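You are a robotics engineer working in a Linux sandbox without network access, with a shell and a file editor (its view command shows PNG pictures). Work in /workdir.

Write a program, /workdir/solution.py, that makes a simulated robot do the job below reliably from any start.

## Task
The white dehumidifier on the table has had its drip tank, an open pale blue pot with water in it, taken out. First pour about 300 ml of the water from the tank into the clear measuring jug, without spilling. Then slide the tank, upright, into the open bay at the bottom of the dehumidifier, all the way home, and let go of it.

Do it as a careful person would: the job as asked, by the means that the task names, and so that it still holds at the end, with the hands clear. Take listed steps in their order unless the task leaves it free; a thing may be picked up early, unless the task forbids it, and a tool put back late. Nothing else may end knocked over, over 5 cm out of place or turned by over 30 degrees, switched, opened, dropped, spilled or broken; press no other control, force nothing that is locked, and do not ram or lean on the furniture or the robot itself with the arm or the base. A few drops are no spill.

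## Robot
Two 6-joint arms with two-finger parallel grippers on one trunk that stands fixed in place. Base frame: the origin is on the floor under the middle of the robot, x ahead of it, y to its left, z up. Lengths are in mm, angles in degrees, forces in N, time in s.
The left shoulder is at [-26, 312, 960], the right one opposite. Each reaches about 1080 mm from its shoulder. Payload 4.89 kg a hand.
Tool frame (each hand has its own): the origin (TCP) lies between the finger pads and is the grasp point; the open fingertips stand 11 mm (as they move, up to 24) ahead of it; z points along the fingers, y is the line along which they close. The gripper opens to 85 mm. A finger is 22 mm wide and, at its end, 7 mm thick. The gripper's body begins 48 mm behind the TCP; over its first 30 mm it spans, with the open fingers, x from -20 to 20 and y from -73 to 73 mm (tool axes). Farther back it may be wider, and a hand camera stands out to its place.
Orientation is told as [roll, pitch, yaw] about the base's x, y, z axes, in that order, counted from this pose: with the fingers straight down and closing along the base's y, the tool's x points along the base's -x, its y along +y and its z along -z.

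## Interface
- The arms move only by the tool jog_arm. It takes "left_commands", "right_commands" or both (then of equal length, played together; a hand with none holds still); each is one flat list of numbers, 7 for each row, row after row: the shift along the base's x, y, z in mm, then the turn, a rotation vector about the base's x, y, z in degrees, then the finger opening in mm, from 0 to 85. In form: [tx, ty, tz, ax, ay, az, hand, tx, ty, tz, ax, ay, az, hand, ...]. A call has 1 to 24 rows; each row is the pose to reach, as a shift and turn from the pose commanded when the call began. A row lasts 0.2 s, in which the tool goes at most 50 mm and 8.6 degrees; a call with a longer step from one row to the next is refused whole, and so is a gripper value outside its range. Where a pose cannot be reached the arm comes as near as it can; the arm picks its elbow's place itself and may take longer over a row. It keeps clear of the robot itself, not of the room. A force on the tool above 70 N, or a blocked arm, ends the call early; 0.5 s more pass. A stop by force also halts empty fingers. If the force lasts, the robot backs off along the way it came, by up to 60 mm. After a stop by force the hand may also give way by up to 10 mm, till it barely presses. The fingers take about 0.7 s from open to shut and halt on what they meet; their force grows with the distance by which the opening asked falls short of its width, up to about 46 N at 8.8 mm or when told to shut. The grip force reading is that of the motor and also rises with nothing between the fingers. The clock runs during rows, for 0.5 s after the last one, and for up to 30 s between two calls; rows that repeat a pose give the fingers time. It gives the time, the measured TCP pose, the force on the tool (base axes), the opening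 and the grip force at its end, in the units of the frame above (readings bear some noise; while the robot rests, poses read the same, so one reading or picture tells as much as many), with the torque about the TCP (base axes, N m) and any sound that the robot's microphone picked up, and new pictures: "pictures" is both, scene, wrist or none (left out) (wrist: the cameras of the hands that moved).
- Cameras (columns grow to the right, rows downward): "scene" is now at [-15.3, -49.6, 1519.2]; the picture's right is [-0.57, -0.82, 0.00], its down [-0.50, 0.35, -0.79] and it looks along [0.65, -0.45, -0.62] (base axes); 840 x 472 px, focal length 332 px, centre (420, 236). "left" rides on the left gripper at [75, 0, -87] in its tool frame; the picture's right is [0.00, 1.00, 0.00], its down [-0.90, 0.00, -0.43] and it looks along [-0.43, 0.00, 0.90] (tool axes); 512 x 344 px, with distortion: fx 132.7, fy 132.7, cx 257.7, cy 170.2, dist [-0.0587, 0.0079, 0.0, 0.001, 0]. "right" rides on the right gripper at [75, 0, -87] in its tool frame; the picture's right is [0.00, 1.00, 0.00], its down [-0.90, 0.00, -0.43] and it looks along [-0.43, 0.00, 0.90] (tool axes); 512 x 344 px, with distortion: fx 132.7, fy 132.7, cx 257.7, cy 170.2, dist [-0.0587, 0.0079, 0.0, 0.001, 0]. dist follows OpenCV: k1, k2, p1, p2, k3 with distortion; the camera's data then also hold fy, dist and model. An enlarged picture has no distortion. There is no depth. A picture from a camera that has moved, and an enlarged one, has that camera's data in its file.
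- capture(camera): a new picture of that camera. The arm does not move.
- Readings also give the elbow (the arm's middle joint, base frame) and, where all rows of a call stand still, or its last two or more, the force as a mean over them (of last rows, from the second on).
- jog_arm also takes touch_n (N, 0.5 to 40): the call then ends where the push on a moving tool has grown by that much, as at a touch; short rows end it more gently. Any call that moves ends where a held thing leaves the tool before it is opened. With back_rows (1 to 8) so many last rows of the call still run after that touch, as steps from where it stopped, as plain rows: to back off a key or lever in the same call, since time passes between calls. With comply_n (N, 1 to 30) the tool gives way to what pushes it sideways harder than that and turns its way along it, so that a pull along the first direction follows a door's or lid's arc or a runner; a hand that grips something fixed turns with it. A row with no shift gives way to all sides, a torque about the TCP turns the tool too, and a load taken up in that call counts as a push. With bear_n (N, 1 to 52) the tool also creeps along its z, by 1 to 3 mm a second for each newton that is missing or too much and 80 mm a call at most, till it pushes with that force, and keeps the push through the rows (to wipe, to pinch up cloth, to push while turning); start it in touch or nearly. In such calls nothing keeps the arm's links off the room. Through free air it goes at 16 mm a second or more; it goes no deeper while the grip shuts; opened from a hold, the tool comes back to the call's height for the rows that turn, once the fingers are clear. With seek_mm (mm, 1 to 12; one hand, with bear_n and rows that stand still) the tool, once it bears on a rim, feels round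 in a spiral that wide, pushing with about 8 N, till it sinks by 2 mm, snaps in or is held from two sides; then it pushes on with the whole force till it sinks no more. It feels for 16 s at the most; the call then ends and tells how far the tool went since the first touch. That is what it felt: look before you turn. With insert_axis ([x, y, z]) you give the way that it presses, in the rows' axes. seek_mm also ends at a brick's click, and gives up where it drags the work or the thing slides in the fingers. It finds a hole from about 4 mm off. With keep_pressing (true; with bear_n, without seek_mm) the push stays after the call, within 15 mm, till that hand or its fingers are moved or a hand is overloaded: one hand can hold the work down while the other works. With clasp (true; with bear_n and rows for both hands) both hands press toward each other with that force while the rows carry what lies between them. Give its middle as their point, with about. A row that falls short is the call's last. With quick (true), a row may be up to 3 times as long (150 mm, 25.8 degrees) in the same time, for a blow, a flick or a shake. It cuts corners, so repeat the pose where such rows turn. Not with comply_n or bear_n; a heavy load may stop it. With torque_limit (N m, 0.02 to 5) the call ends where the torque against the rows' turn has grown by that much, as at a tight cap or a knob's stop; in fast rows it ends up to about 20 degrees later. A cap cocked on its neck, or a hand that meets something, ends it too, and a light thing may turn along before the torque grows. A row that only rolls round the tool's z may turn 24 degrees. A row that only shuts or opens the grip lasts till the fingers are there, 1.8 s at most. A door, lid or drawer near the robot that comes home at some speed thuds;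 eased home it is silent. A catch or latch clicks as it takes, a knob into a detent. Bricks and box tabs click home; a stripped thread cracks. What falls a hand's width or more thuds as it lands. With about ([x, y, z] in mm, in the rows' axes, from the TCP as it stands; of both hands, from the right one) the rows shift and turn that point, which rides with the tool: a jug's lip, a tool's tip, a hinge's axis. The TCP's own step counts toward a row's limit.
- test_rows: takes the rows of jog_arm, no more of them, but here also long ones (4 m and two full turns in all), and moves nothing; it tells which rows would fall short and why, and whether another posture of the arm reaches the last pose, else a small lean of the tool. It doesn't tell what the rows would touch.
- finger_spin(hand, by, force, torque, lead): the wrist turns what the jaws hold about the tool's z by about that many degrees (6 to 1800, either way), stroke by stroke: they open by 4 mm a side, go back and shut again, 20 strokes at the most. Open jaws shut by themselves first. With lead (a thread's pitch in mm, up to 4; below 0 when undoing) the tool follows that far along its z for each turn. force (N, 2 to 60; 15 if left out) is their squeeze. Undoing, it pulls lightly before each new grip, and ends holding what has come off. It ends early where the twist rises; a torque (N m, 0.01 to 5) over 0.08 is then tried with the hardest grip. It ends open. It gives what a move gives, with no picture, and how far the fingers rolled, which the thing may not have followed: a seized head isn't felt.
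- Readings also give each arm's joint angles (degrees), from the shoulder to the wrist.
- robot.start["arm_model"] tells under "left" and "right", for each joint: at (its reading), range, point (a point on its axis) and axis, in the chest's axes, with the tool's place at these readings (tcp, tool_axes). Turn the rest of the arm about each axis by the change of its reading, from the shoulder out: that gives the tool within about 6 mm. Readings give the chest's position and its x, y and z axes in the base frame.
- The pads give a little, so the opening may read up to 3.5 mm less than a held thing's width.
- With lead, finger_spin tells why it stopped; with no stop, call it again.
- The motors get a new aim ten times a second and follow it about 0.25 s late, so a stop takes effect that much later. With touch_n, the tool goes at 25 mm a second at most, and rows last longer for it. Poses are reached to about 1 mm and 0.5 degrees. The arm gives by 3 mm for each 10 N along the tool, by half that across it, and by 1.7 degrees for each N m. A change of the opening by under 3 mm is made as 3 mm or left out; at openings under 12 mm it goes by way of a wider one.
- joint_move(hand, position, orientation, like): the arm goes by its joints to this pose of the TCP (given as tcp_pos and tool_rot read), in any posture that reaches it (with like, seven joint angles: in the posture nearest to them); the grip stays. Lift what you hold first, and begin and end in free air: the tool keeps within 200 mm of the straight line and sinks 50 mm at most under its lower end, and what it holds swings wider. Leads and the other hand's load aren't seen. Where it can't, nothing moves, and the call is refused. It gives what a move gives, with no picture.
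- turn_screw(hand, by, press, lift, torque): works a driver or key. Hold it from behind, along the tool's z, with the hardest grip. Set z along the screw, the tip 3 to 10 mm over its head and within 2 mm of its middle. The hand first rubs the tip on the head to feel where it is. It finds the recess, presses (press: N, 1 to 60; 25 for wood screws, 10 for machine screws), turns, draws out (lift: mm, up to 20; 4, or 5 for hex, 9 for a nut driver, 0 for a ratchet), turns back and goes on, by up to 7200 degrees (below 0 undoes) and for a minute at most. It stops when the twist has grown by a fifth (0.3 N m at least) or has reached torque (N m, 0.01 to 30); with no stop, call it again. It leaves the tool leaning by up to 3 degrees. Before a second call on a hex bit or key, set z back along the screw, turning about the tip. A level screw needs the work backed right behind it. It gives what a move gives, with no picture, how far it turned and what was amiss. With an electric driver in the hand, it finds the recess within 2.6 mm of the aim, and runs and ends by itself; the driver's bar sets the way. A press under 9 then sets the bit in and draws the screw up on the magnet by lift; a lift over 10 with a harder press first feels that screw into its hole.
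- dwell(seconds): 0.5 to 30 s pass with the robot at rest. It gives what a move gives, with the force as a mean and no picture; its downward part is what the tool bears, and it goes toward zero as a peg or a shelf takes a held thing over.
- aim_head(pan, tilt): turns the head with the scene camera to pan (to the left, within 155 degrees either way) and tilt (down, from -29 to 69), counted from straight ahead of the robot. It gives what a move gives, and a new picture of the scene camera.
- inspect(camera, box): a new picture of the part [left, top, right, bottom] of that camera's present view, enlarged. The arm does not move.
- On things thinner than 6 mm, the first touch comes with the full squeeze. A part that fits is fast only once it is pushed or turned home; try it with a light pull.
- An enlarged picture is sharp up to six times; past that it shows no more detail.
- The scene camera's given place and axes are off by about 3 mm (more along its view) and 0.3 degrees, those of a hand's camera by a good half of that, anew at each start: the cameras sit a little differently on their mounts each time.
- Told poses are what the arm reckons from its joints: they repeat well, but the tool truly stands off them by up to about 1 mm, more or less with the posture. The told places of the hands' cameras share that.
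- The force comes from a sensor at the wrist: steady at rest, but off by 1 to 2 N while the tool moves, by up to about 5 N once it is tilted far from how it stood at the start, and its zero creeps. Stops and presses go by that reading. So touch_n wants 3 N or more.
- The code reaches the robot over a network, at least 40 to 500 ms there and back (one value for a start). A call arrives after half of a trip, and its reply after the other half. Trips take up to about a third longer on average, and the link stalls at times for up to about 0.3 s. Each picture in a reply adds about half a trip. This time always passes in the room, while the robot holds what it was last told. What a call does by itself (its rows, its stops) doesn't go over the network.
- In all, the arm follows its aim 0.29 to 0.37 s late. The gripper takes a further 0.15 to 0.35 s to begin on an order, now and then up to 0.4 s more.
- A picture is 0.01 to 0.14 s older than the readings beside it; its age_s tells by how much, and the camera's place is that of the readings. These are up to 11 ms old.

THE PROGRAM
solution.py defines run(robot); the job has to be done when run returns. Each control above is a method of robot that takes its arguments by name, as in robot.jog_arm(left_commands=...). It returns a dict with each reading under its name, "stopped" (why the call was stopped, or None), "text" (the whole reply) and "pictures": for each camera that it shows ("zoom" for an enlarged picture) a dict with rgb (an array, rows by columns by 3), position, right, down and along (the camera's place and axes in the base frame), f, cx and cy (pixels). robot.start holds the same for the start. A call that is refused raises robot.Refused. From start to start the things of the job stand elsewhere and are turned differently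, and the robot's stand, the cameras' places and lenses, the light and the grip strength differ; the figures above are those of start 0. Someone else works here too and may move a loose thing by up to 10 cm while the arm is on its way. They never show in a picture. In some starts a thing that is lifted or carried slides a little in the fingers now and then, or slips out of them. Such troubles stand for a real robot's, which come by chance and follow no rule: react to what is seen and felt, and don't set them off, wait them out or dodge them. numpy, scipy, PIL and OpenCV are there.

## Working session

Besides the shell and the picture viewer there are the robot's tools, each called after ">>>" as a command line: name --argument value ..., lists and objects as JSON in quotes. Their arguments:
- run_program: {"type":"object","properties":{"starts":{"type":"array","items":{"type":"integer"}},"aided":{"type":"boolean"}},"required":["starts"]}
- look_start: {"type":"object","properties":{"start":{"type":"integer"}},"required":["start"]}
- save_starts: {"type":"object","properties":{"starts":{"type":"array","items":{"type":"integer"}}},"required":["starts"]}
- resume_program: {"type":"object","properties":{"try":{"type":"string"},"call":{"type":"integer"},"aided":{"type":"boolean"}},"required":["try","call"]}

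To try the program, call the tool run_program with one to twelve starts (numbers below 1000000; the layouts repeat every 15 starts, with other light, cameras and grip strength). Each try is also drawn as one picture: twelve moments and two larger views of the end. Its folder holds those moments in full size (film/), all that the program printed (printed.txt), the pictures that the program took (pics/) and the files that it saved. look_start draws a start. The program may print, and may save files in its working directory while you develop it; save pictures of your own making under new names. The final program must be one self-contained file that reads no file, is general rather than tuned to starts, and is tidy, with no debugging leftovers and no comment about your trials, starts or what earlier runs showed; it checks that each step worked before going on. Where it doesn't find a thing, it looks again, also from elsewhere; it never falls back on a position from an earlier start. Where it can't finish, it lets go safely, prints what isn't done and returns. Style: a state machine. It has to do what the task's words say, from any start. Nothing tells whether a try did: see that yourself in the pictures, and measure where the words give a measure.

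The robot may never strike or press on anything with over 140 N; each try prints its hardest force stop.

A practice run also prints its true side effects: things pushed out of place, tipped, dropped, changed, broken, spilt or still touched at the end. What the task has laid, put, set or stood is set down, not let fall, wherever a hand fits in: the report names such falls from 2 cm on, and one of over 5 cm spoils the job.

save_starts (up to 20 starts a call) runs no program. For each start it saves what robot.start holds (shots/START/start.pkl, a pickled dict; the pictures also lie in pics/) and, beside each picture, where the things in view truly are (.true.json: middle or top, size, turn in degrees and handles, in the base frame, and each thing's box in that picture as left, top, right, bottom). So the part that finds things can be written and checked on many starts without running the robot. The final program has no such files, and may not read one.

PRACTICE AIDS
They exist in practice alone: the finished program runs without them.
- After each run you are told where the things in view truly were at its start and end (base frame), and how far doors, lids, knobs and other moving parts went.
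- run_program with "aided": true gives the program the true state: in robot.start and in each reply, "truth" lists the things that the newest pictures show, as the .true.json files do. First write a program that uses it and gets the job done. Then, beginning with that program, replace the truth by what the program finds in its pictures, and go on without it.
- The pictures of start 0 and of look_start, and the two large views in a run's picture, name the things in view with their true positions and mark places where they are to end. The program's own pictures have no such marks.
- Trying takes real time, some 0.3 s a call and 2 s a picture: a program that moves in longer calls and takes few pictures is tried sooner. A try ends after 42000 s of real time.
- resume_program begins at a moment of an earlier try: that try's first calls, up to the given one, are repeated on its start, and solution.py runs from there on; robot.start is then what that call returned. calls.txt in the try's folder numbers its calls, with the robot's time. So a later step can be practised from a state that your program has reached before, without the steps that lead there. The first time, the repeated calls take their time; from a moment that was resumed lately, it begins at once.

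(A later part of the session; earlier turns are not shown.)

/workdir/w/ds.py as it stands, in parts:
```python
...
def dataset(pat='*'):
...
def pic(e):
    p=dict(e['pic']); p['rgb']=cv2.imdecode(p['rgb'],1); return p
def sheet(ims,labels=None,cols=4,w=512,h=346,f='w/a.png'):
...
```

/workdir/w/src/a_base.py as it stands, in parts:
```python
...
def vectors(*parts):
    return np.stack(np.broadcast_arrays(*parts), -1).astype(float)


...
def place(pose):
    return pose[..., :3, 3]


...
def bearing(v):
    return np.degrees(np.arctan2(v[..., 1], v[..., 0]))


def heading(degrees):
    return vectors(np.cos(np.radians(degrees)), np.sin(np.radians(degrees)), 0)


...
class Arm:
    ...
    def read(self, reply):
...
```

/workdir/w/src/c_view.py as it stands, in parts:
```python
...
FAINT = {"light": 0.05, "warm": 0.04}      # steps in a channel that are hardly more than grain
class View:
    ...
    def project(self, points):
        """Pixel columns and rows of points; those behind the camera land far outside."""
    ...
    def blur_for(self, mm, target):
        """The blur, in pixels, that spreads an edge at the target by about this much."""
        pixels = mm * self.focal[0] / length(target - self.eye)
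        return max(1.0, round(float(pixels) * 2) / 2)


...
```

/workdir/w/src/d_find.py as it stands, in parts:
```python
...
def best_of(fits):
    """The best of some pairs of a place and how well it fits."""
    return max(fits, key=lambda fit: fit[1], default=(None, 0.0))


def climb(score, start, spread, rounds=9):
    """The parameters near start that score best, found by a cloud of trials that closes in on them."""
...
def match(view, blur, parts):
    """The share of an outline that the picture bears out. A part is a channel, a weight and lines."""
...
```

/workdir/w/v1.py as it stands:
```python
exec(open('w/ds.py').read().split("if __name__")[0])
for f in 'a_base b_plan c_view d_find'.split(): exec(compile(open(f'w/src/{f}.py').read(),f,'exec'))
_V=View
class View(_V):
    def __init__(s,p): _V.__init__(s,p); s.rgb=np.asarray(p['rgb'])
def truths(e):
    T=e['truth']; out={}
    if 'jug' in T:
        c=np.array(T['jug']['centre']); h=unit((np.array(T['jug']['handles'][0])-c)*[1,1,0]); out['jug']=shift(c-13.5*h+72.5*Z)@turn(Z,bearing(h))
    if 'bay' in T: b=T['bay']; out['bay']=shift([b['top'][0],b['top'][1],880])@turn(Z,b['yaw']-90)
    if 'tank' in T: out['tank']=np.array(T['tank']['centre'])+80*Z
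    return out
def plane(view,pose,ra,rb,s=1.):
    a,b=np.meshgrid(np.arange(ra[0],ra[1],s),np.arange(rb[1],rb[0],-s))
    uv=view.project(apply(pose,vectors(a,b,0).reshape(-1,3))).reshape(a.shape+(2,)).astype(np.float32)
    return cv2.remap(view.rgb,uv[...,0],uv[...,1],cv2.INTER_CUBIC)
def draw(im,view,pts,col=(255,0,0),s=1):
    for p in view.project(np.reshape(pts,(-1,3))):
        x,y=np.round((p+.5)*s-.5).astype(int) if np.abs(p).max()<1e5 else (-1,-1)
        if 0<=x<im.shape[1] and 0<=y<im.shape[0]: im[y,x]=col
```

View /workdir/w/a.png

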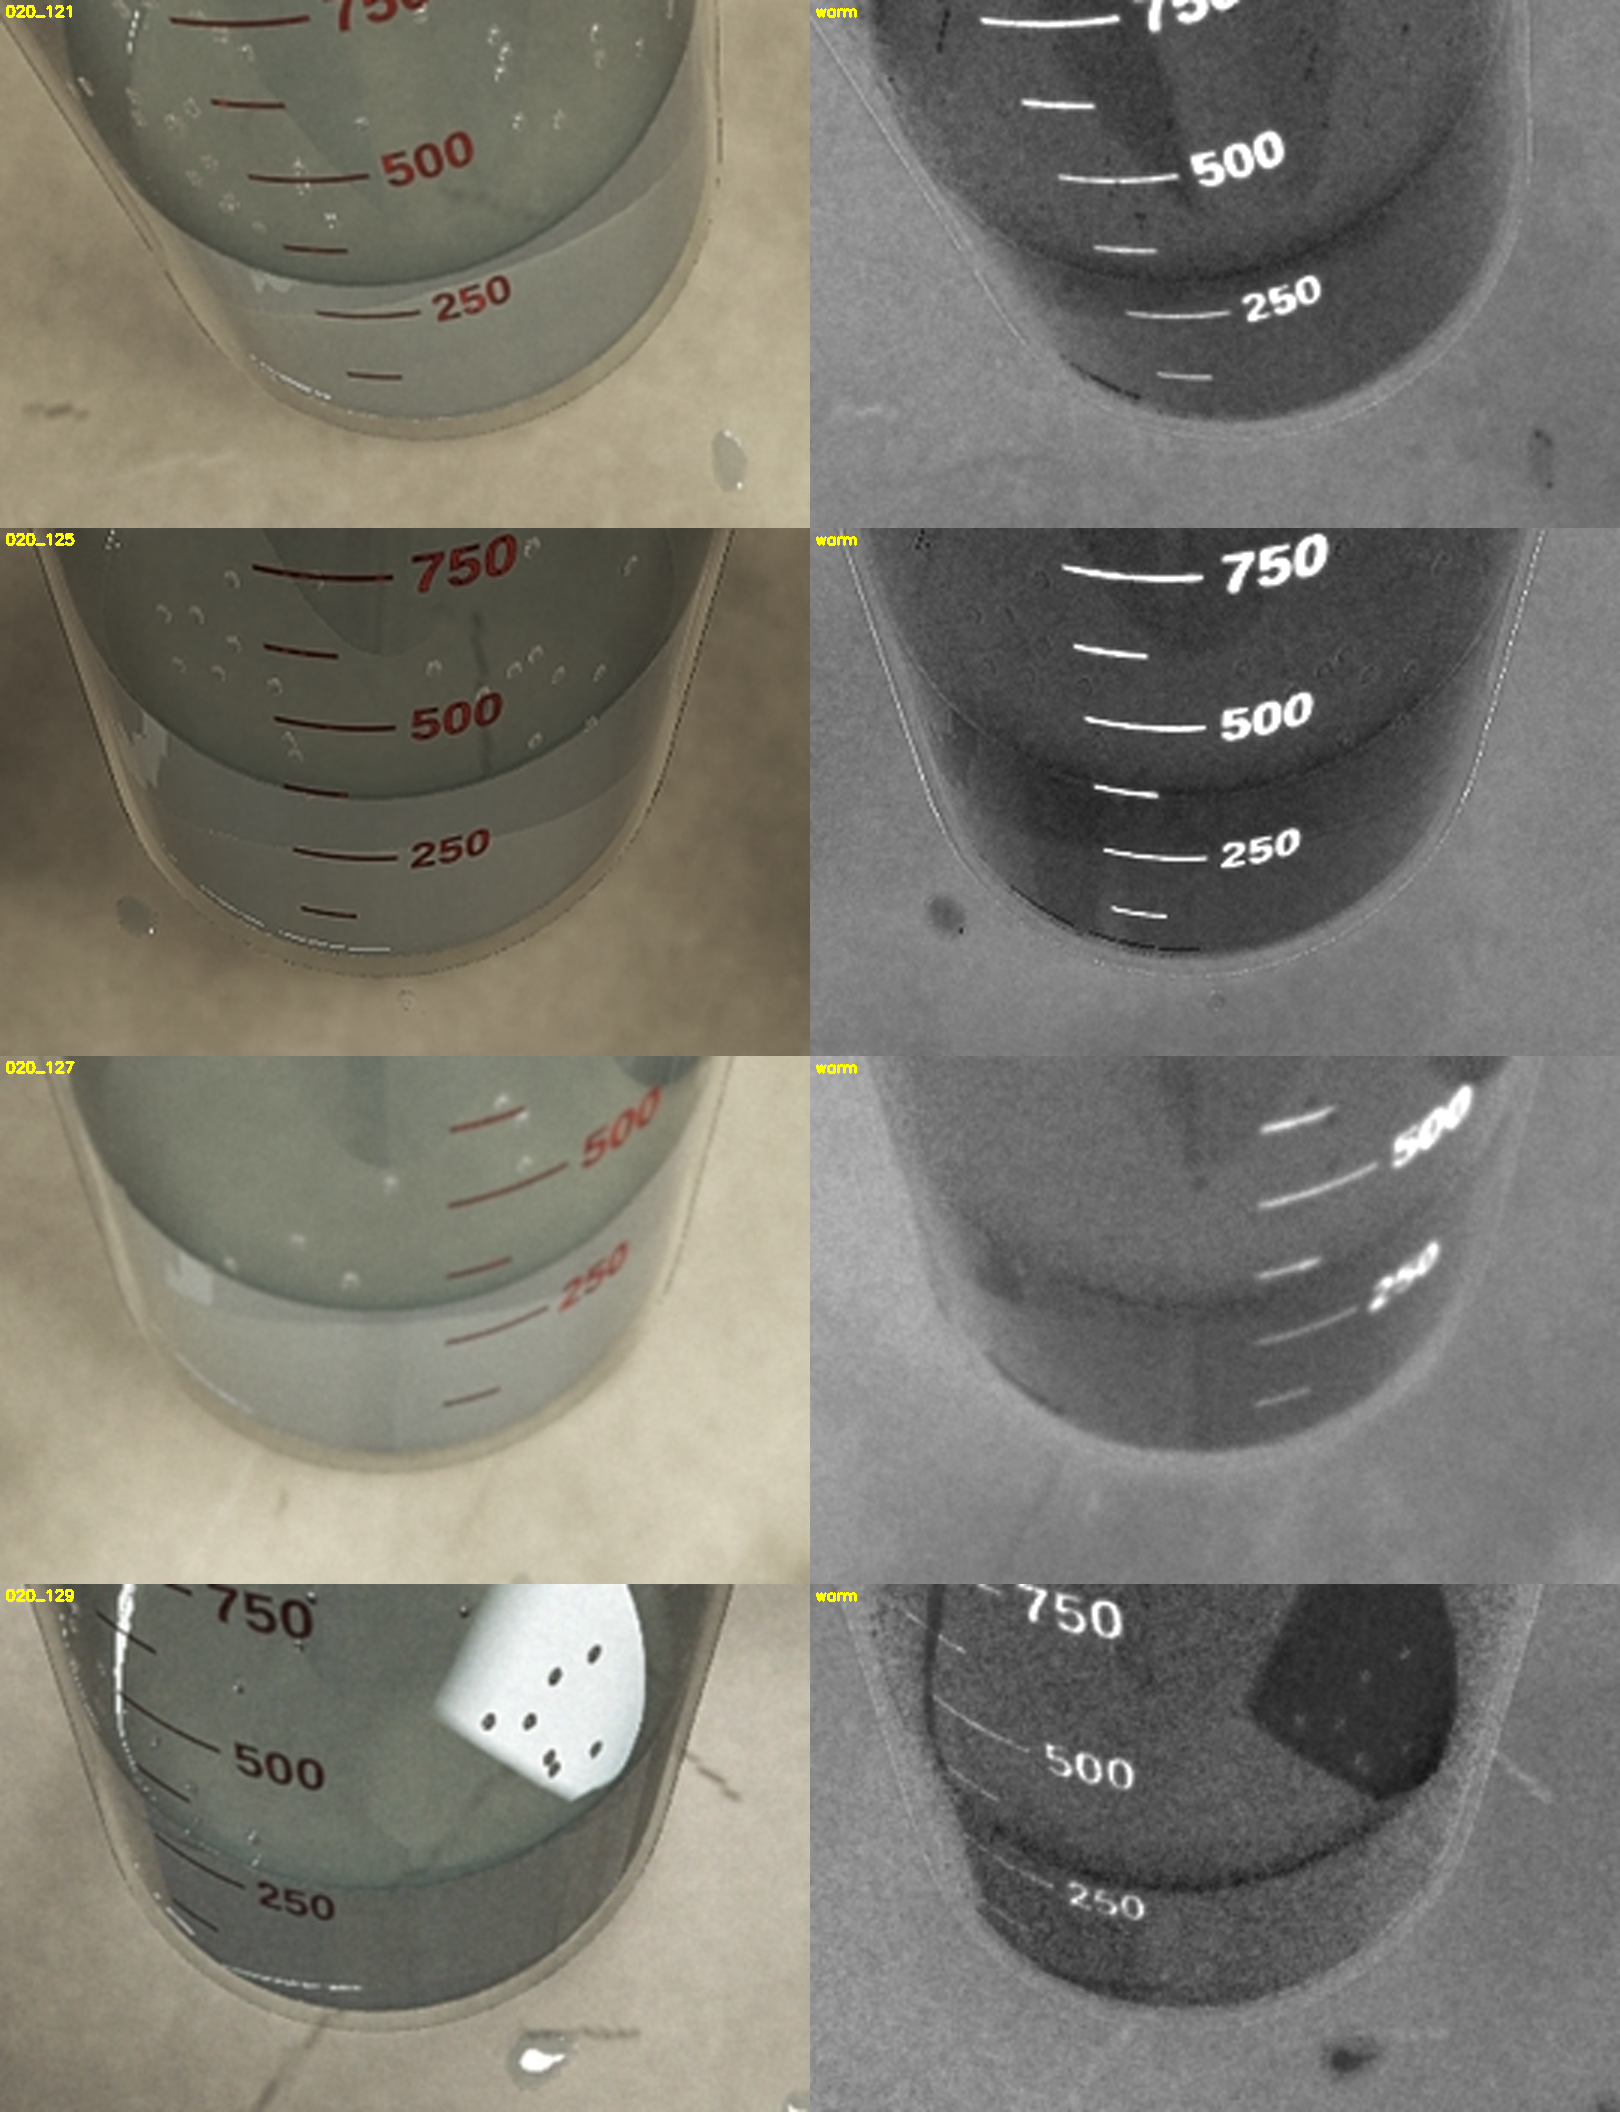

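```bash
cd /workdir; cat > w/l3.py <<'E'
exec(open('w/v1.py').read())
D=dataset('020*')
def arcs(view,c,r,z,a0,a1,n):
    mid=bearing(view.eye-c)
    return c[:,None]+heading(mid[:,None]+np.linspace(a0,a1,n))*r[:,None,None]+z[:,None,None]*Z
def fit(view,rim,level,zf=4.):
    c0=rim-145*Z
    def parts(t):
        c=c0+vectors(t[:,0],t[:,1],0)
        far=arcs(view,c,t[:,3],t[:,2],70,290,33); near=arcs(view,c,t[:,3],t[:,2],-70,70,21); foot=arcs(view,c,t[:,4],zf+0*t[:,2],-75,75,21)
        return [('light',1,far),('warm',.5,far),('light',-1.5,near),('warm',1,foot),('light',1,foot)]
    st=np.array([0,0,level,47+.076*level,46.]); sp=np.array([3,3,3,1,1.])
    for mm in (2.,1,.5):
        st=climb(lambda t:match(view,view.blur_for(mm,rim),parts(t)),st,sp,12); sp=sp/2
    return st,match(view,1.,parts(st[None]))[0],parts(st[None])
ims=[];L=[]
for k,d in D.items():
    for e in [e for e in d if e['tag']=='level']:
        v=View(pic(e)); rim=place(truths(e)['jug']); st,f,P=fit(v,rim,4+e['weighed']/7.7)
        print(k,round(e['weighed']),st,round(f,2))
        im=v.rgb.copy()
        for _,_,l in P: draw(im,v,l[0])
        last=im
    if d and any(e['tag']=='level' for e in d): ims.append(last); L.append(k)
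sheet(ims,L)
E
python3 w/l3.py
```

```text
020_121 121 [ 0.   0.5 21.6 49.1 48.3] 0.57
020_121 258 [ 0.4  1.1 39.6 50.2 47.8] 0.61
020_121 273 [ 1.1  1.9 40.8 49.9 47.1] 0.61
020_122 174 [ 1.6  5.4 31.1 48.9 46.8] 0.61
020_122 284 [ 1.8  5.5 41.2 49.6 47.1] 0.6
020_122 298 [ 1.9  6.1 42.9 49.6 46.7] 0.56
020_123 194 [ 0.6  1.1 29.6 49.4 48.3] 0.49
020_123 306 [ 0.5  1.3 41.2 50.5 48.8] 0.46
020_124 99 [ 1.7  0.7 23.7 49.3 47.8] 0.57
020_124 250 [ 1.6  0.9 42.6 50.6 47.9] 0.57
020_124 279 [ 1.9  0.6 47.  50.8 47.8] 0.56
020_124 261 [ 1.7  0.5 48.5 51.  47.8] 0.57
020_124 293 [ 2.   0.6 51.6 51.  47.7] 0.55
020_125 180 [ 2.8  1.  29.3 49.3 47.2] 0.61
020_125 285 [ 2.5  1.1 41.6 50.1 47.6] 0.58
020_125 285 [ 3.1  1.5 43.4 50.1 47. ] 0.59
020_125 285 [ 2.6  1.  43.8 50.3 47.6] 0.58
020_125 326 [ 2.   0.7 47.9 50.7 47.9] 0.57
020_126 181 [ 3.8  3.6 30.2 48.8 46.6] 0.59
020_126 253 [ 3.9  3.6 39.1 49.4 46.6] 0.59
020_126 260 [ 4.2  3.9 39.9 49.4 46.4] 0.59
020_126 266 [ 4.   3.9 41.1 49.4 46.4] 0.57
020_126 291 [ 3.5  3.2 43.3 49.8 47.1] 0.56
020_127 159 [ 1.9  3.1 26.5 48.5 45.8] 0.52
020_127 262 [ 1.8  3.  38.5 49.3 46.1] 0.51
020_127 281 [ 7.5  6.1 47.5 48.3 43.3] 0.46
020_127 296 [ 1.8  2.9 43.9 49.6 45.9] 0.51
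020_127 296 [ 0.3  1.9 42.4 49.9 47.3] 0.55
020_128 54 [-3.4  0.4  4.5 49.9 49.6] 0.59
020_128 227 [ 5.5 -1.8 38.  49.5 46.9] 0.55
020_128 320 [ 5.  -1.6 44.6 50.1 47.5] 0.52
020_129 176 [ 3.3 -2.7 25.5 49.3 48.6] 0.5
020_129 302 [ 3.  -1.9 38.7 49.9 48.2] 0.5
020_131 199 [ 2.8 -1.3 31.  50.  48. ] 0.6
020_131 266 [ 2.8 -1.4 40.4 50.7 48.3] 0.59
020_131 284 [ 3.2 -2.1 43.1 50.9 48.5] 0.59
020_131 299 [ 3.1 -1.6 44.4 51.  48.4] 0.57
020_133 75 [ 0.7 -5.3 13.7 47.6 47.2] 0.54
020_133 246 [ 0.6 -5.5 34.7 49.3 47.3] 0.54
020_133 282 [ 0.3 -5.9 40.6 49.7 46.8] 0.54
020_133 299 [ 0.7 -5.1 41.1 49.9 47.3] 0.56
```

View /workdir/w/a.png

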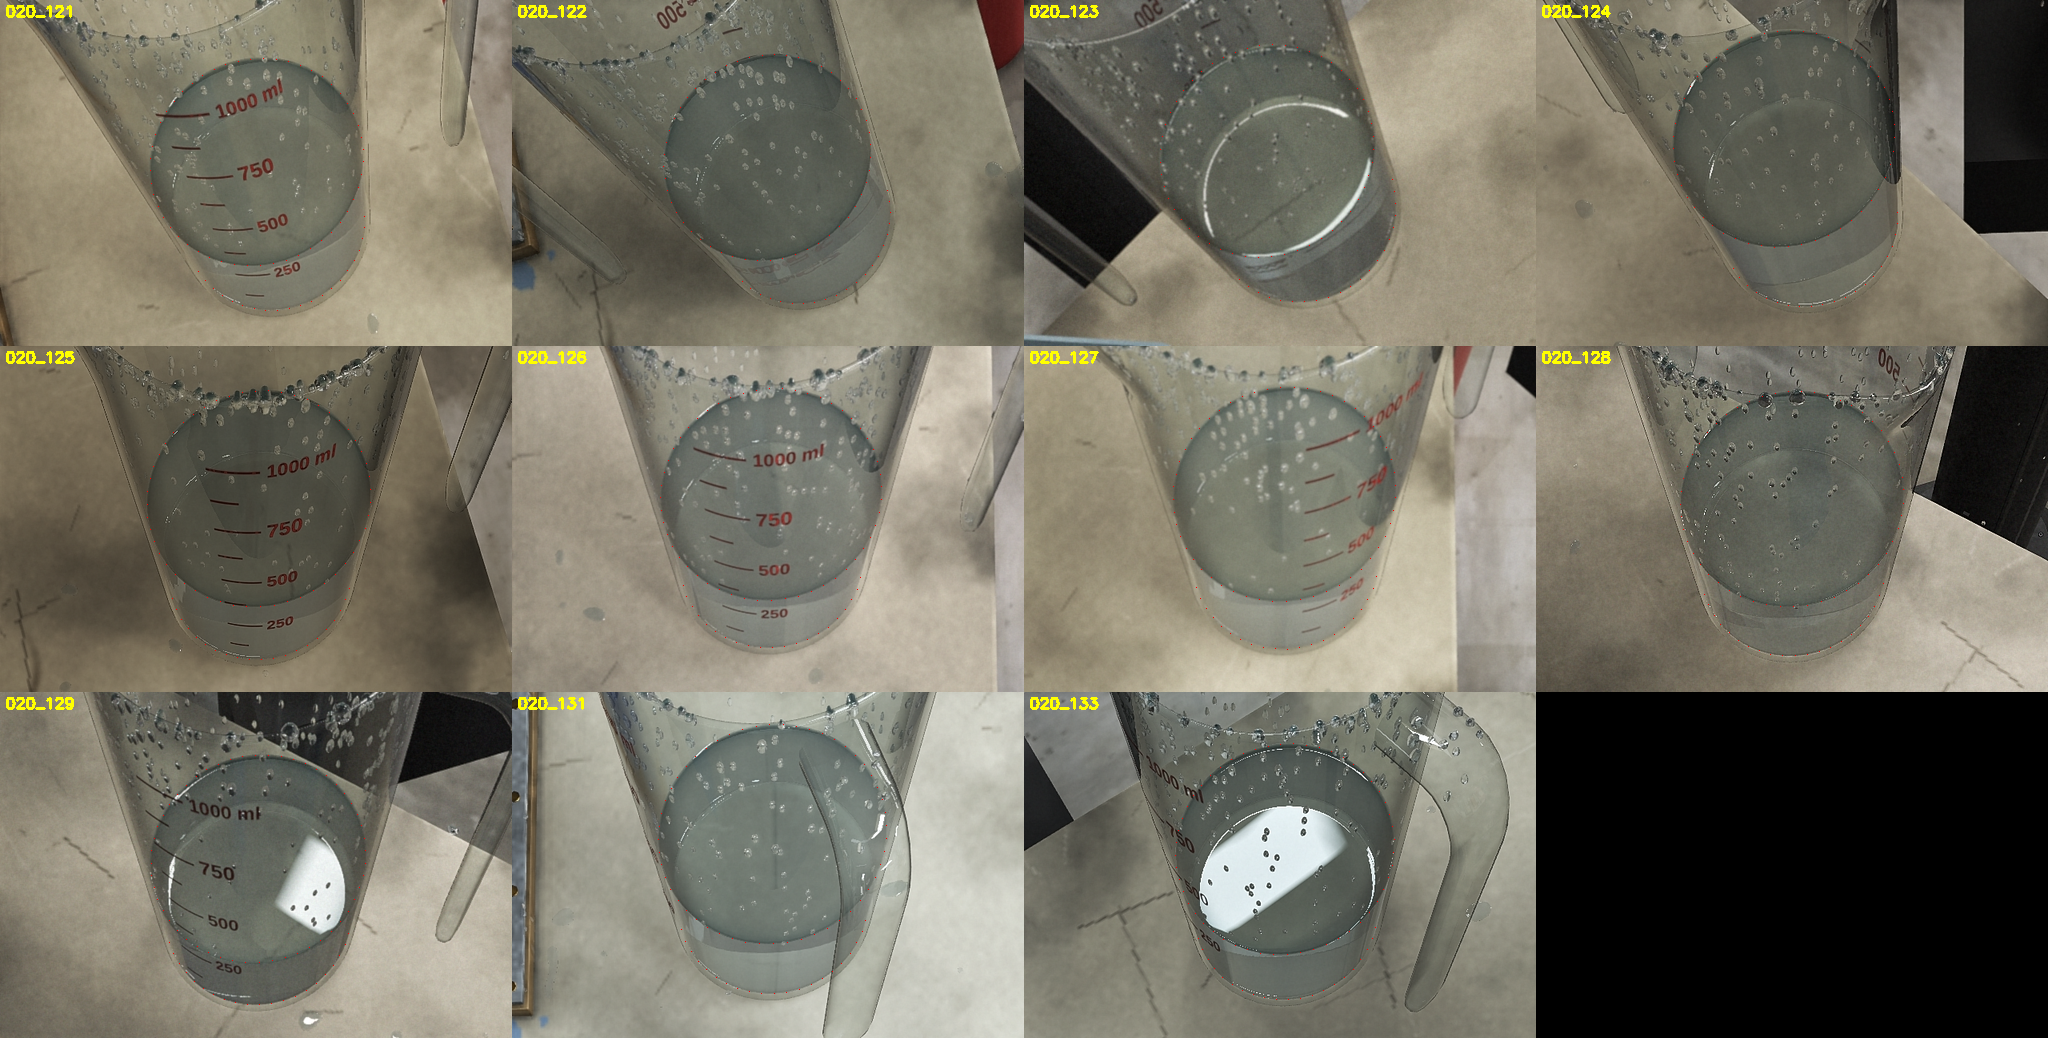

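```bash
cd /workdir; cat > w/l4.py <<'E'
exec(open('w/v1.py').read())
D=dataset('020*')
R0=47.4
def vol(d): return np.pi*d*(47.65+0.038*d)**2/1000
def water_parts(view,floors,depth):
    mid=bearing(view.eye-floors)[:,None]
    def arc(a,b,d):
        d=np.broadcast_to(d,len(floors))[:,None,None]
        return floors[:,None]+heading(mid+np.arange(a,b+1,7))*(R0+.076*d)+d*Z
    far,near,foot=arc(75,285,depth),arc(-63,63,depth),arc(-70,70,0)
    return [('light',1,far),('warm',.5,far),('light',-1.5,near),('warm',1,foot),('light',1,foot)]
def fit(view,rim,ml,seed=0):
    ds=np.arange(0,140.); d0=np.interp(ml,vol(ds),ds)
    sc=lambda t,mm: match(view,view.blur_for(mm,rim),water_parts(view,t[:,:3],t[:,3]))
    res=[]
    for dd in (-5,0,5):
        st=np.append(rim-141*Z,max(d0+dd,3)); sp=np.array([4,4,3,3.])
        for mm in (2.,.5):
            st=climb(lambda t:sc(t,mm),st,sp,10); sp=sp/3
        res.append((st,sc(st[None],1)[0]))
    return res
if __name__=='__main__':
  E=[]
  for k,d in D.items():
    for i,e in enumerate([e for e in d if e['tag']=='level']):
        v=View(pic(e)); rim=place(truths(e)['jug']); t0=time.time(); res=fit(v,e['room'][1],e['weighed']); st,f=best_of(res)
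        print(k,round(e['weighed']),round(vol(st[3])),st[:3]-(rim-145*Z),round(f,2),[(round(vol(s[3])),round(f,2)) for s,f in res],round(time.time()-t0,1)); E.append((i,vol(st[3])-e['weighed']))
  E=np.array(E)
  for i in range(5): print(i,E[E[:,0]==i,1].mean(),E[E[:,0]==i,1].std())
E
python3 w/l4.py | sed 's/np.float64//g'
```

```text
020_121 121 136 [1.1 1.8 4.9] 0.64 [(136, (0.64)), (136, (0.64)), (137, (0.63))] 0.2
020_121 258 274 [0.5 1.3 3.5] 0.68 [(274, (0.68)), (274, (0.68)), (274, (0.68))] 0.2
020_121 273 276 [0.2 1.1 3.1] 0.67 [(276, (0.67)), (276, (0.67)), (276, (0.67))] 0.2
020_122 174 204 [-0.1  2.3 -0. ] 0.66 [(204, (0.66)), (204, (0.66)), (204, (0.66))] 0.2
020_122 284 291 [-0.3  1.6 -1.6] 0.65 [(291, (0.65)), (291, (0.65)), (291, (0.65))] 0.2
020_122 298 301 [-0.3  2.  -1.3] 0.63 [(301, (0.63)), (301, (0.63)), (301, (0.63))] 0.2
020_123 194 201 [0.5 1.1 2.5] 0.5 [(201, (0.5)), (201, (0.5)), (201, (0.5))] 0.2
020_123 306 289 [ 4.1 -4.8 11.4] 0.48 [(289, (0.48)), (289, (0.47)), (321, (0.44))] 0.2
020_124 99 116 [ 5.5  1.9 12.2] 0.57 [(116, (0.57)), (116, (0.57)), (116, (0.57))] 0.2
020_124 250 295 [2.7 1.3 4.9] 0.6 [(295, (0.6)), (267, (0.57)), (267, (0.57))] 0.2
020_124 279 300 [4.2 1.3 9.9] 0.55 [(300, (0.55)), (300, (0.55)), (300, (0.55))] 0.2
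020_124 261 315 [3.8 1.2 9.4] 0.56 [(140, (0.22)), (315, (0.56)), (315, (0.56))] 0.2
020_124 293 343 [3.2 1.  8. ] 0.55 [(343, (0.55)), (344, (0.55)), (343, (0.55))] 0.2
020_125 180 185 [2.8 1.  4.4] 0.67 [(185, (0.67)), (185, (0.67)), (185, (0.67))] 0.2
020_125 285 289 [1.8 0.8 2.6] 0.65 [(289, (0.65)), (289, (0.65)), (289, (0.65))] 0.2
020_125 285 302 [1.5 0.6 1.6] 0.64 [(302, (0.64)), (302, (0.64)), (302, (0.64))] 0.2
020_125 285 311 [1.6 0.4 1.6] 0.62 [(311, (0.62)), (311, (0.62)), (311, (0.62))] 0.2
020_125 326 346 [1.5 0.4 2.2] 0.62 [(346, (0.62)), (346, (0.62)), (344, (0.62))] 0.2
020_126 181 193 [1.9 1.6 1. ] 0.65 [(193, (0.65)), (193, (0.65)), (193, (0.65))] 0.2
020_126 253 266 [ 1.5  1.2 -0.1] 0.65 [(266, (0.65)), (266, (0.65)), (266, (0.65))] 0.2
020_126 260 268 [1.8 1.5 0.5] 0.65 [(268, (0.65)), (268, (0.65)), (268, (0.65))] 0.2
020_126 266 280 [ 1.3  1.  -0.5] 0.64 [(280, (0.63)), (280, (0.64)), (280, (0.63))] 0.2
020_126 291 306 [ 1.2  1.  -0.5] 0.62 [(306, (0.62)), (306, (0.62)), (306, (0.62))] 0.2
020_127 159 155 [-0.2  1.6  2.8] 0.56 [(155, (0.56)), (154, (0.56)), (154, (0.56))] 0.2
020_127 262 256 [-1.1  1.1  1. ] 0.55 [(256, (0.55)), (256, (0.55)), (256, (0.55))] 0.2
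020_127 281 268 [-0.8  0.9  1.7] 0.53 [(267, (0.53)), (268, (0.53)), (268, (0.53))] 0.2
020_127 296 297 [-1.4  0.9  1. ] 0.55 [(297, (0.55)), (297, (0.54)), (297, (0.54))] 0.2
020_127 296 299 [-1.3  0.2  0.4] 0.6 [(299, (0.6)), (299, (0.6)), (299, (0.6))] 0.2
020_128 54 0 [ 8.7 -2.5 19.8] 0.66 [(0, (0.66)), (86, (0.63)), (86, (0.63))] 0.2
020_128 227 257 [ 3.3 -1.3  1.2] 0.62 [(257, (0.62)), (258, (0.62)), (257, (0.62))] 0.2
020_128 320 319 [ 2.8 -1.2  0. ] 0.6 [(320, (0.6)), (320, (0.6)), (319, (0.6))] 0.2
020_129 176 172 [ 3.5 -1.9  3.3] 0.57 [(173, (0.57)), (172, (0.57)), (175, (0.57))] 0.2
020_129 302 279 [ 2.7 -3.2  0.4] 0.57 [(279, (0.56)), (279, (0.56)), (279, (0.57))] 0.2
020_131 199 196 [2.7 2.  8.5] 0.67 [(196, (0.66)), (196, (0.66)), (196, (0.67))] 0.2
020_131 266 277 [2.7 1.2 6.9] 0.63 [(277, (0.63)), (277, (0.63)), (277, (0.63))] 0.2
020_131 284 303 [3.1 0.4 6.1] 0.63 [(303, (0.63)), (303, (0.63)), (304, (0.63))] 0.2
020_131 299 310 [3.1 1.1 6.7] 0.61 [(310, (0.61)), (310, (0.61)), (310, (0.61))] 0.2
020_133 75 30 [ -2.8 -12.   16.8] 0.49 [(29, (0.49)), (30, (0.49)), (29, (0.49))] 0.2
020_133 246 237 [ 1.8 -3.5  0.5] 0.59 [(237, (0.59)), (237, (0.59)), (237, (0.59))] 0.2
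020_133 282 278 [ 1.7 -3.7  0.8] 0.59 [(278, (0.59)), (278, (0.59)), (278, (0.59))] 0.2
020_133 299 287 [ 1.7 -3.5  1.1] 0.61 [(287, (0.61)), (287, (0.61)), (287, (0.61))] 0.2
0 -2.1179076462703663 24.372348650598465
1 6.33472261307449 19.154712883301453
2 5.729063299552643 10.785278907725315
3 15.599270028362307 20.508871262293198
4 22.120743870519064 17.109197058438383
```

```bash
cd /workdir; cat > w/l5.py <<'E'
exec(open('w/l4.py').read().split("if __name__")[0])
ims=[];L=[]
for k,i in (('020_123',1),('020_124',0),('020_124',2),('020_128',0),('020_133',0),('020_129',1)):
    e=[e for e in D[k] if e['tag']=='level'][i]; v=View(pic(e)); st,f=best_of(fit(v,e['room'][1],e['weighed']))
    im=cv2.resize(v.rgb,None,fx=2,fy=2,interpolation=cv2.INTER_CUBIC)
    for _,_,l in water_parts(v,st[None,:3],st[3:]):
        for p in v.project(l[0]): cv2.circle(im,tuple(np.round((p+.5)*2-.5).astype(int).tolist()),1,(255,0,0),-1)
    ims.append(im[:,170:850]); L.append(f'{k} {vol(st[3]):.0f}')
sheet(ims,L,cols=3,w=680,h=692)
E
python3 w/l5.py
```

```text
(no output)
```

View /workdir/w/a.png

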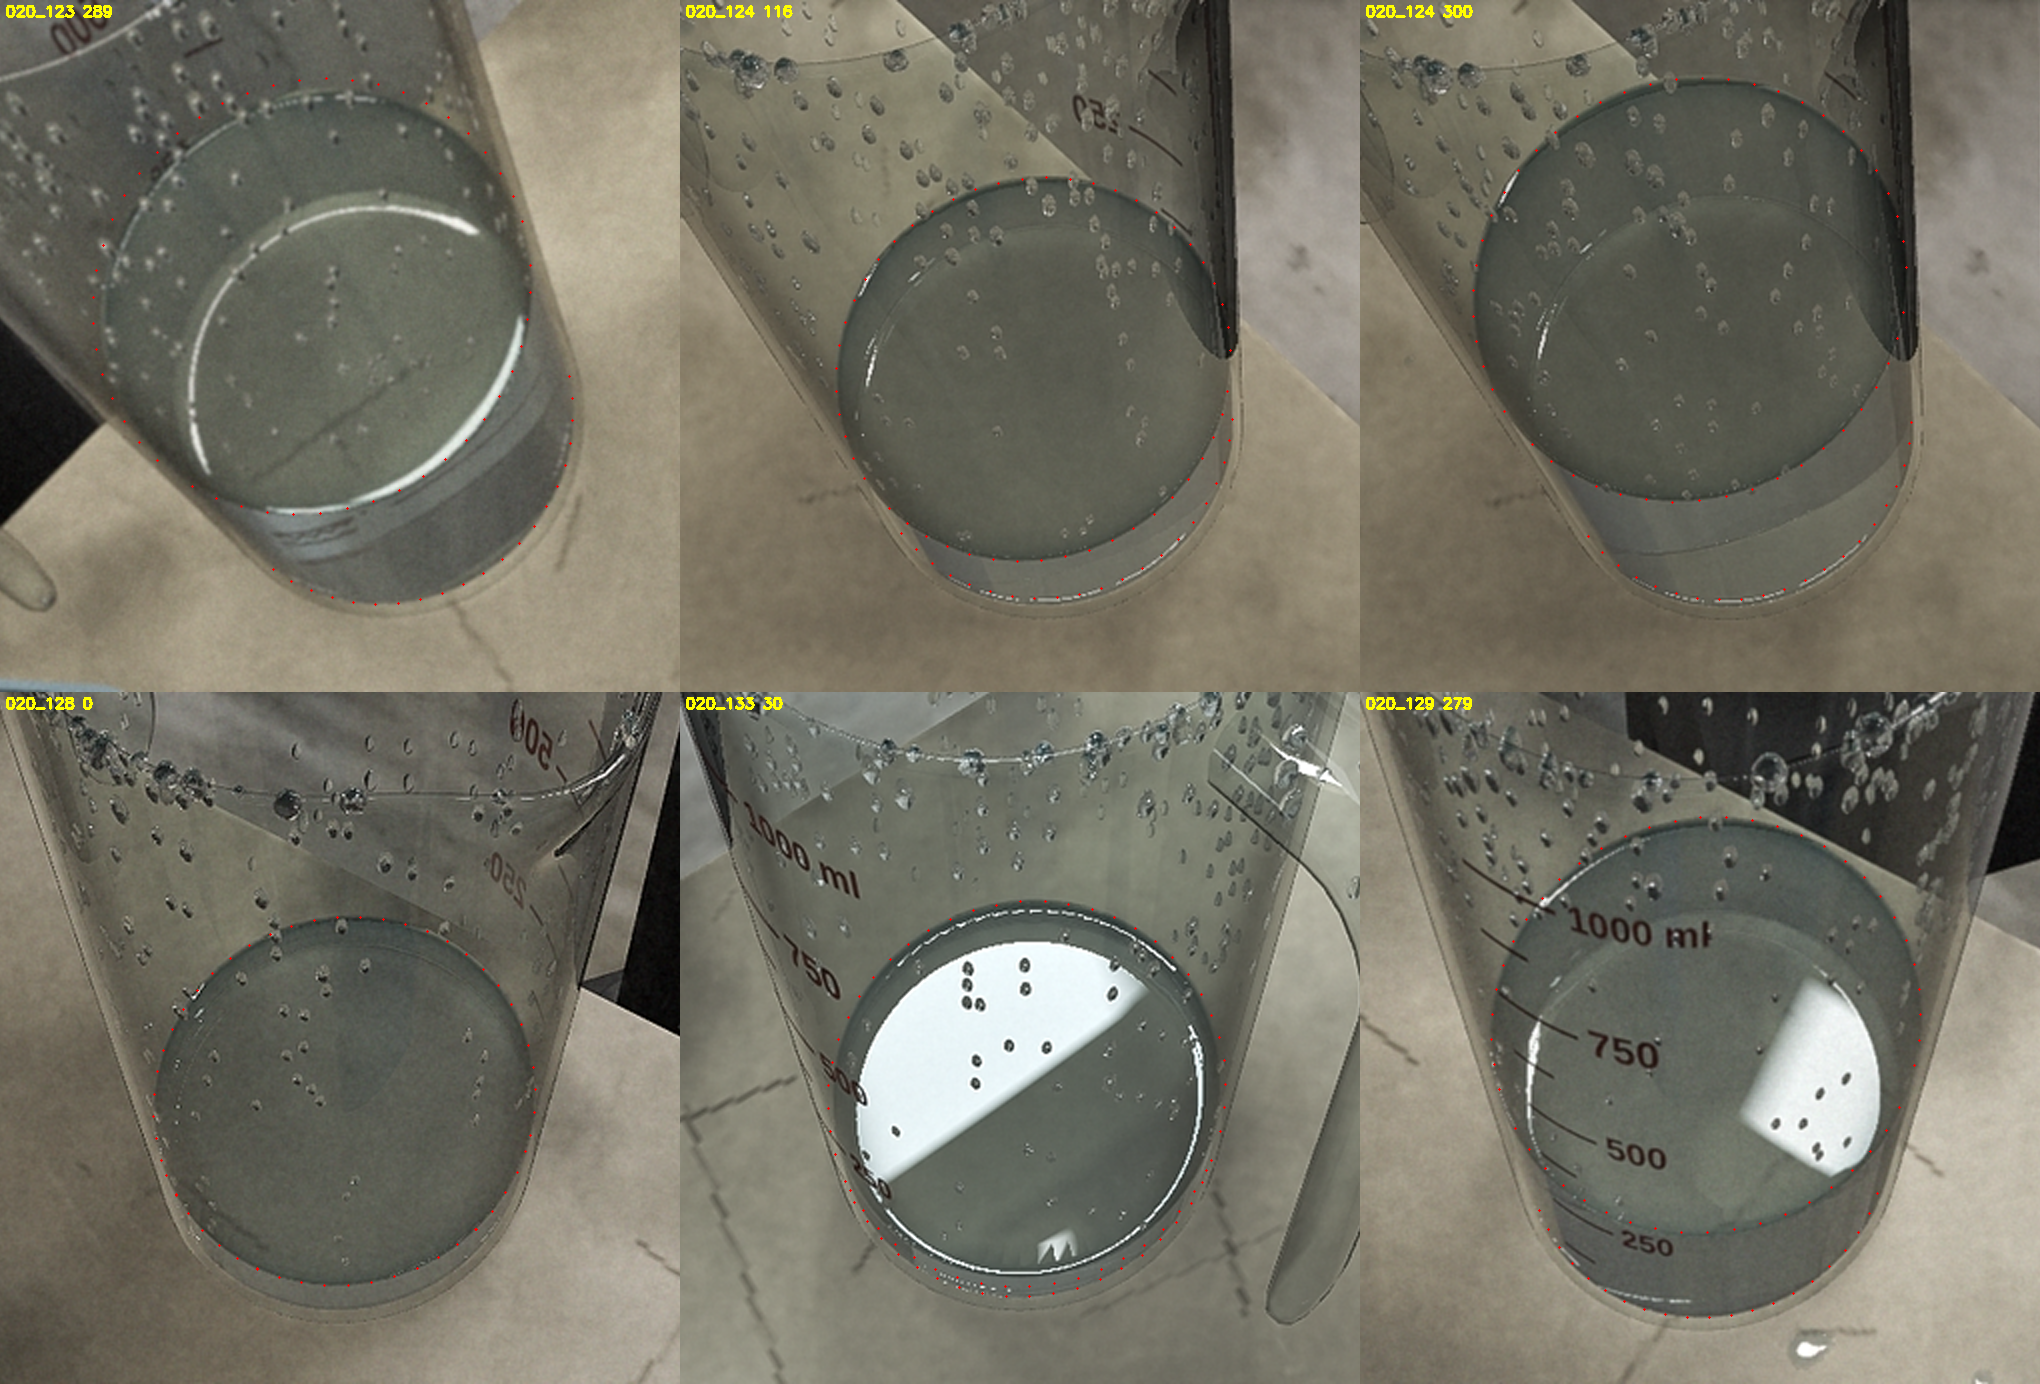

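```bash
cd /workdir; cat > w/l6.py <<'E'
exec(open('w/l4.py').read().split("if __name__")[0])
def prep(v,k=7):
    v.channels['dull']=cv2.morphologyEx(v.channels['light'],cv2.MORPH_OPEN,cv2.getStructuringElement(cv2.MORPH_ELLIPSE,(k,k))); FAINT['dull']=.05
def water_parts(view,floors,depth):
    mid=bearing(view.eye-floors)[:,None]
    def arc(a,b,d):
        d=np.broadcast_to(d,len(floors))[:,None,None]
        return floors[:,None]+heading(mid+np.arange(a,b+1,5))*(R0+.076*d)+d*Z
    far,near,foot=arc(75,285,depth),arc(-60,60,depth),arc(-70,70,0)
    return [(c,w,l) for c,w,l in [('dull',W[0],far),('warm',W[1],far),('dull',W[2],near),('warm',W[3],foot),('dull',W[4],foot)] if w]
def fit(view,rim,ml,seed=0):
    ds=np.arange(0,140.); d0=np.interp(ml,vol(ds),ds); z0=rim[2]-142
    sc=lambda t,mm: match(view,view.blur_for(mm,rim),water_parts(view,t[:,:3],t[:,3]))-((t[:,2]-z0)/ZP)**2
    res=[]
    for dd in (-5,0,5):
        st=np.append(rim-142*Z,max(d0+dd,3)); sp=np.array([4,4,2,2.])
        for mm in (1.5,.5):
            st=climb(lambda t:sc(t,mm),st,sp,10); sp=sp/3
        res.append((st,sc(st[None],1)[0]))
    return res
ES=[(k,e,View(pic(e))) for k,d in D.items() for e in d if e['tag']=='level']
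for _,_,v in ES: prep(v)
cols=[]
for W,ZP in (((1,.5,-1.5,1,1),30),((1,.5,-1,2,.5),30),((1,.5,1,2,1),30),((1,.5,0,2,1),30),((1,.5,-1,2,1),20)):
    cols.append([best_of(fit(v,e['room'][1],e['weighed'])) for k,e,v in ES])
for i,(k,e,v) in enumerate(ES):
    print(k,'%4.0f'%e['weighed'],' | '.join('%4.0f z%4.1f %.2f'%(vol(c[i][0][3]),c[i][0][2]-880,c[i][1]) for c in cols),'%.1f'%(e['room'][1][2]-1025))
E
python3 w/l6.py; ls w
```

```text
020_121  121  138 z 3.6 0.59 |  139 z 3.3 0.60 |  139 z 3.3 0.58 |  143 z 2.0 0.56 |  140 z 3.0 0.58 -1.5
020_121  258  276 z 1.7 0.63 |  277 z 1.6 0.64 |  277 z 1.6 0.62 |  279 z 0.9 0.62 |  277 z 1.6 0.62 -1.5
020_121  273  278 z 1.8 0.64 |  278 z 1.7 0.64 |  278 z 1.7 0.62 |  280 z 1.0 0.61 |  278 z 1.7 0.62 -1.5
020_122  174  201 z 0.5 0.62 |  200 z 0.8 0.64 |  200 z 0.9 0.62 |  194 z 3.1 0.60 |  198 z 1.8 0.61 2.0
020_122  284  287 z-0.9 0.56 |  284 z-0.4 0.59 |  285 z-0.5 0.56 |  273 z 3.1 0.55 |  280 z 1.3 0.55 2.0
020_122  298  297 z-0.3 0.57 |  295 z 0.0 0.59 |  296 z-0.1 0.56 |  285 z 3.0 0.55 |  292 z 1.4 0.55 2.0
020_123  194  198 z 3.1 0.50 |  196 z 3.4 0.50 |  184 z 6.7 0.40 |  191 z 4.7 0.51 |  198 z 3.0 0.52 -0.4
020_123  306  292 z 3.3 0.50 |  291 z 3.6 0.49 |  306 z 1.3 0.41 |  287 z 4.4 0.50 |  292 z 3.2 0.51 -0.4
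020_124   99  143 z 5.9 0.61 |  142 z 6.0 0.61 |  143 z 5.8 0.60 |  145 z 5.2 0.57 |  144 z 5.5 0.59 0.8
020_124  250  296 z 3.9 0.61 |  296 z 3.9 0.62 |  296 z 3.9 0.59 |  297 z 3.4 0.58 |  296 z 3.8 0.60 0.8
020_124  279  332 z 3.2 0.61 |  332 z 3.2 0.62 |  332 z 3.2 0.59 |  332 z 3.3 0.58 |  332 z 3.3 0.60 0.8
020_124  261  344 z 3.6 0.60 |  343 z 3.7 0.61 |  344 z 3.7 0.58 |  344 z 3.4 0.57 |  343 z 3.7 0.59 0.8
020_124  293  370 z 2.8 0.61 |  371 z 2.7 0.62 |  370 z 2.9 0.59 |  368 z 3.5 0.58 |  370 z 3.0 0.60 0.8
020_125  180  182 z 4.3 0.64 |  182 z 4.4 0.64 |  182 z 4.2 0.63 |  184 z 3.8 0.61 |  181 z 4.7 0.63 2.8
020_125  285  284 z 3.0 0.61 |  283 z 3.2 0.62 |  283 z 3.2 0.60 |  280 z 4.1 0.58 |  281 z 3.8 0.60 2.8
020_125  285  293 z 2.7 0.59 |  291 z 3.0 0.60 |  292 z 2.9 0.59 |  286 z 4.6 0.56 |  289 z 3.8 0.58 2.8
020_125  285  303 z 2.9 0.58 |  302 z 3.0 0.59 |  302 z 3.0 0.57 |  298 z 4.1 0.55 |  300 z 3.7 0.57 2.8
020_125  326  338 z 3.0 0.59 |  336 z 3.2 0.60 |  338 z 3.1 0.58 |  334 z 4.2 0.56 |  335 z 3.9 0.58 2.8
020_126  181  190 z 0.7 0.63 |  190 z 0.8 0.63 |  190 z 0.9 0.61 |  185 z 2.4 0.58 |  187 z 1.8 0.61 1.1
020_126  253  264 z-0.1 0.59 |  262 z 0.3 0.60 |  261 z 0.5 0.57 |  255 z 2.5 0.57 |  257 z 1.9 0.58 1.1
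020_126  260  266 z 0.3 0.60 |  265 z 0.6 0.60 |  265 z 0.6 0.58 |  259 z 2.3 0.57 |  262 z 1.5 0.58 1.1
020_126  266  276 z 0.0 0.59 |  275 z 0.2 0.60 |  276 z 0.1 0.58 |  268 z 2.5 0.56 |  271 z 1.4 0.57 1.1
020_126  291  303 z-0.7 0.55 |  302 z-0.5 0.55 |  302 z-0.5 0.54 |  292 z 2.4 0.52 |  298 z 1.1 0.53 1.1
020_127  159  155 z 1.7 0.56 |  155 z 1.8 0.61 |  155 z 1.6 0.55 |  156 z 1.0 0.51 |  155 z 1.8 0.55 -1.1
020_127  262  251 z 1.1 0.53 |  252 z 0.9 0.58 |  252 z 0.9 0.53 |  250 z 1.5 0.51 |  252 z 1.1 0.53 -1.1
020_127  281  266 z 1.2 0.53 |  266 z 1.2 0.58 |  266 z 1.2 0.53 |  264 z 1.9 0.49 |  266 z 1.4 0.53 -1.1
020_127  296  294 z 0.8 0.54 |  293 z 1.1 0.58 |  293 z 1.1 0.53 |  290 z 2.0 0.49 |  292 z 1.3 0.53 -1.1
020_127  296  296 z 0.2 0.60 |  294 z 0.6 0.61 |  296 z 0.3 0.58 |  296 z 0.0 0.55 |  295 z 0.5 0.58 -1.9
020_128   54   86 z 2.1 0.56 |   85 z 2.4 0.56 |   85 z 2.3 0.53 |   31 z 7.4 0.54 |   83 z 3.0 0.53 1.7
020_128  227  256 z 1.2 0.52 |  254 z 1.7 0.51 |  255 z 1.6 0.50 |  249 z 3.1 0.46 |  252 z 2.4 0.49 1.7
020_128  320  317 z 0.1 0.52 |  317 z 0.3 0.51 |  317 z 0.3 0.50 |  308 z 2.7 0.47 |  312 z 1.8 0.50 1.7
020_129  176  172 z 2.3 0.60 |  169 z 2.9 0.59 |  158 z 6.4 0.54 |  168 z 3.3 0.64 |  170 z 2.6 0.61 -0.7
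020_129  302  273 z 1.0 0.59 |  268 z 1.8 0.58 |  256 z 5.8 0.51 |  266 z 2.8 0.62 |  268 z 2.1 0.59 -0.7
020_131  199  202 z 6.0 0.63 |  203 z 5.8 0.61 |  203 z 5.7 0.60 |  207 z 4.3 0.58 |  203 z 5.5 0.60 1.8
020_131  266  278 z 5.6 0.59 |  278 z 5.5 0.58 |  278 z 5.6 0.57 |  279 z 5.3 0.55 |  278 z 5.4 0.57 1.8
020_131  284  306 z 4.7 0.58 |  306 z 4.6 0.57 |  306 z 4.7 0.56 |  307 z 4.3 0.54 |  306 z 4.7 0.56 1.8
020_131  299  314 z 4.8 0.57 |  314 z 4.8 0.56 |  314 z 4.8 0.54 |  313 z 5.0 0.52 |  314 z 4.8 0.54 1.8
020_133   75   67 z 1.3 0.64 |   67 z 1.3 0.63 |   67 z 1.3 0.62 |   68 z 0.9 0.60 |   67 z 1.4 0.62 -1.6
020_133  246  234 z 0.1 0.58 |  232 z 0.3 0.58 |  234 z-0.1 0.54 |  231 z 0.8 0.55 |  231 z 0.8 0.57 -1.6
020_133  282  277 z-0.2 0.56 |  277 z-0.2 0.56 |  277 z-0.2 0.55 |  275 z 0.5 0.53 |  275 z 0.3 0.55 -1.6
020_133  299  288 z-0.3 0.56 |  287 z-0.1 0.57 |  287 z-0.1 0.55 |  285 z 0.5 0.53 |  286 z 0.3 0.55 -1.6
a.png
b.png
build.sh
ds.py
e1.py
e2.py
e3.py
e4.py
e5.py
ed.py
fake.py
k0.py
l1.py
l2.py
l3.py
l4.py
l5.py
l6.py
lay.py
lib.py
m0.png
m1.png
m2.png
m3.png
p1.py
sheet.py
src
t.py
t1.py
t2.py
t3.py
t4.py
t5.py
v1.py
vis.py
```

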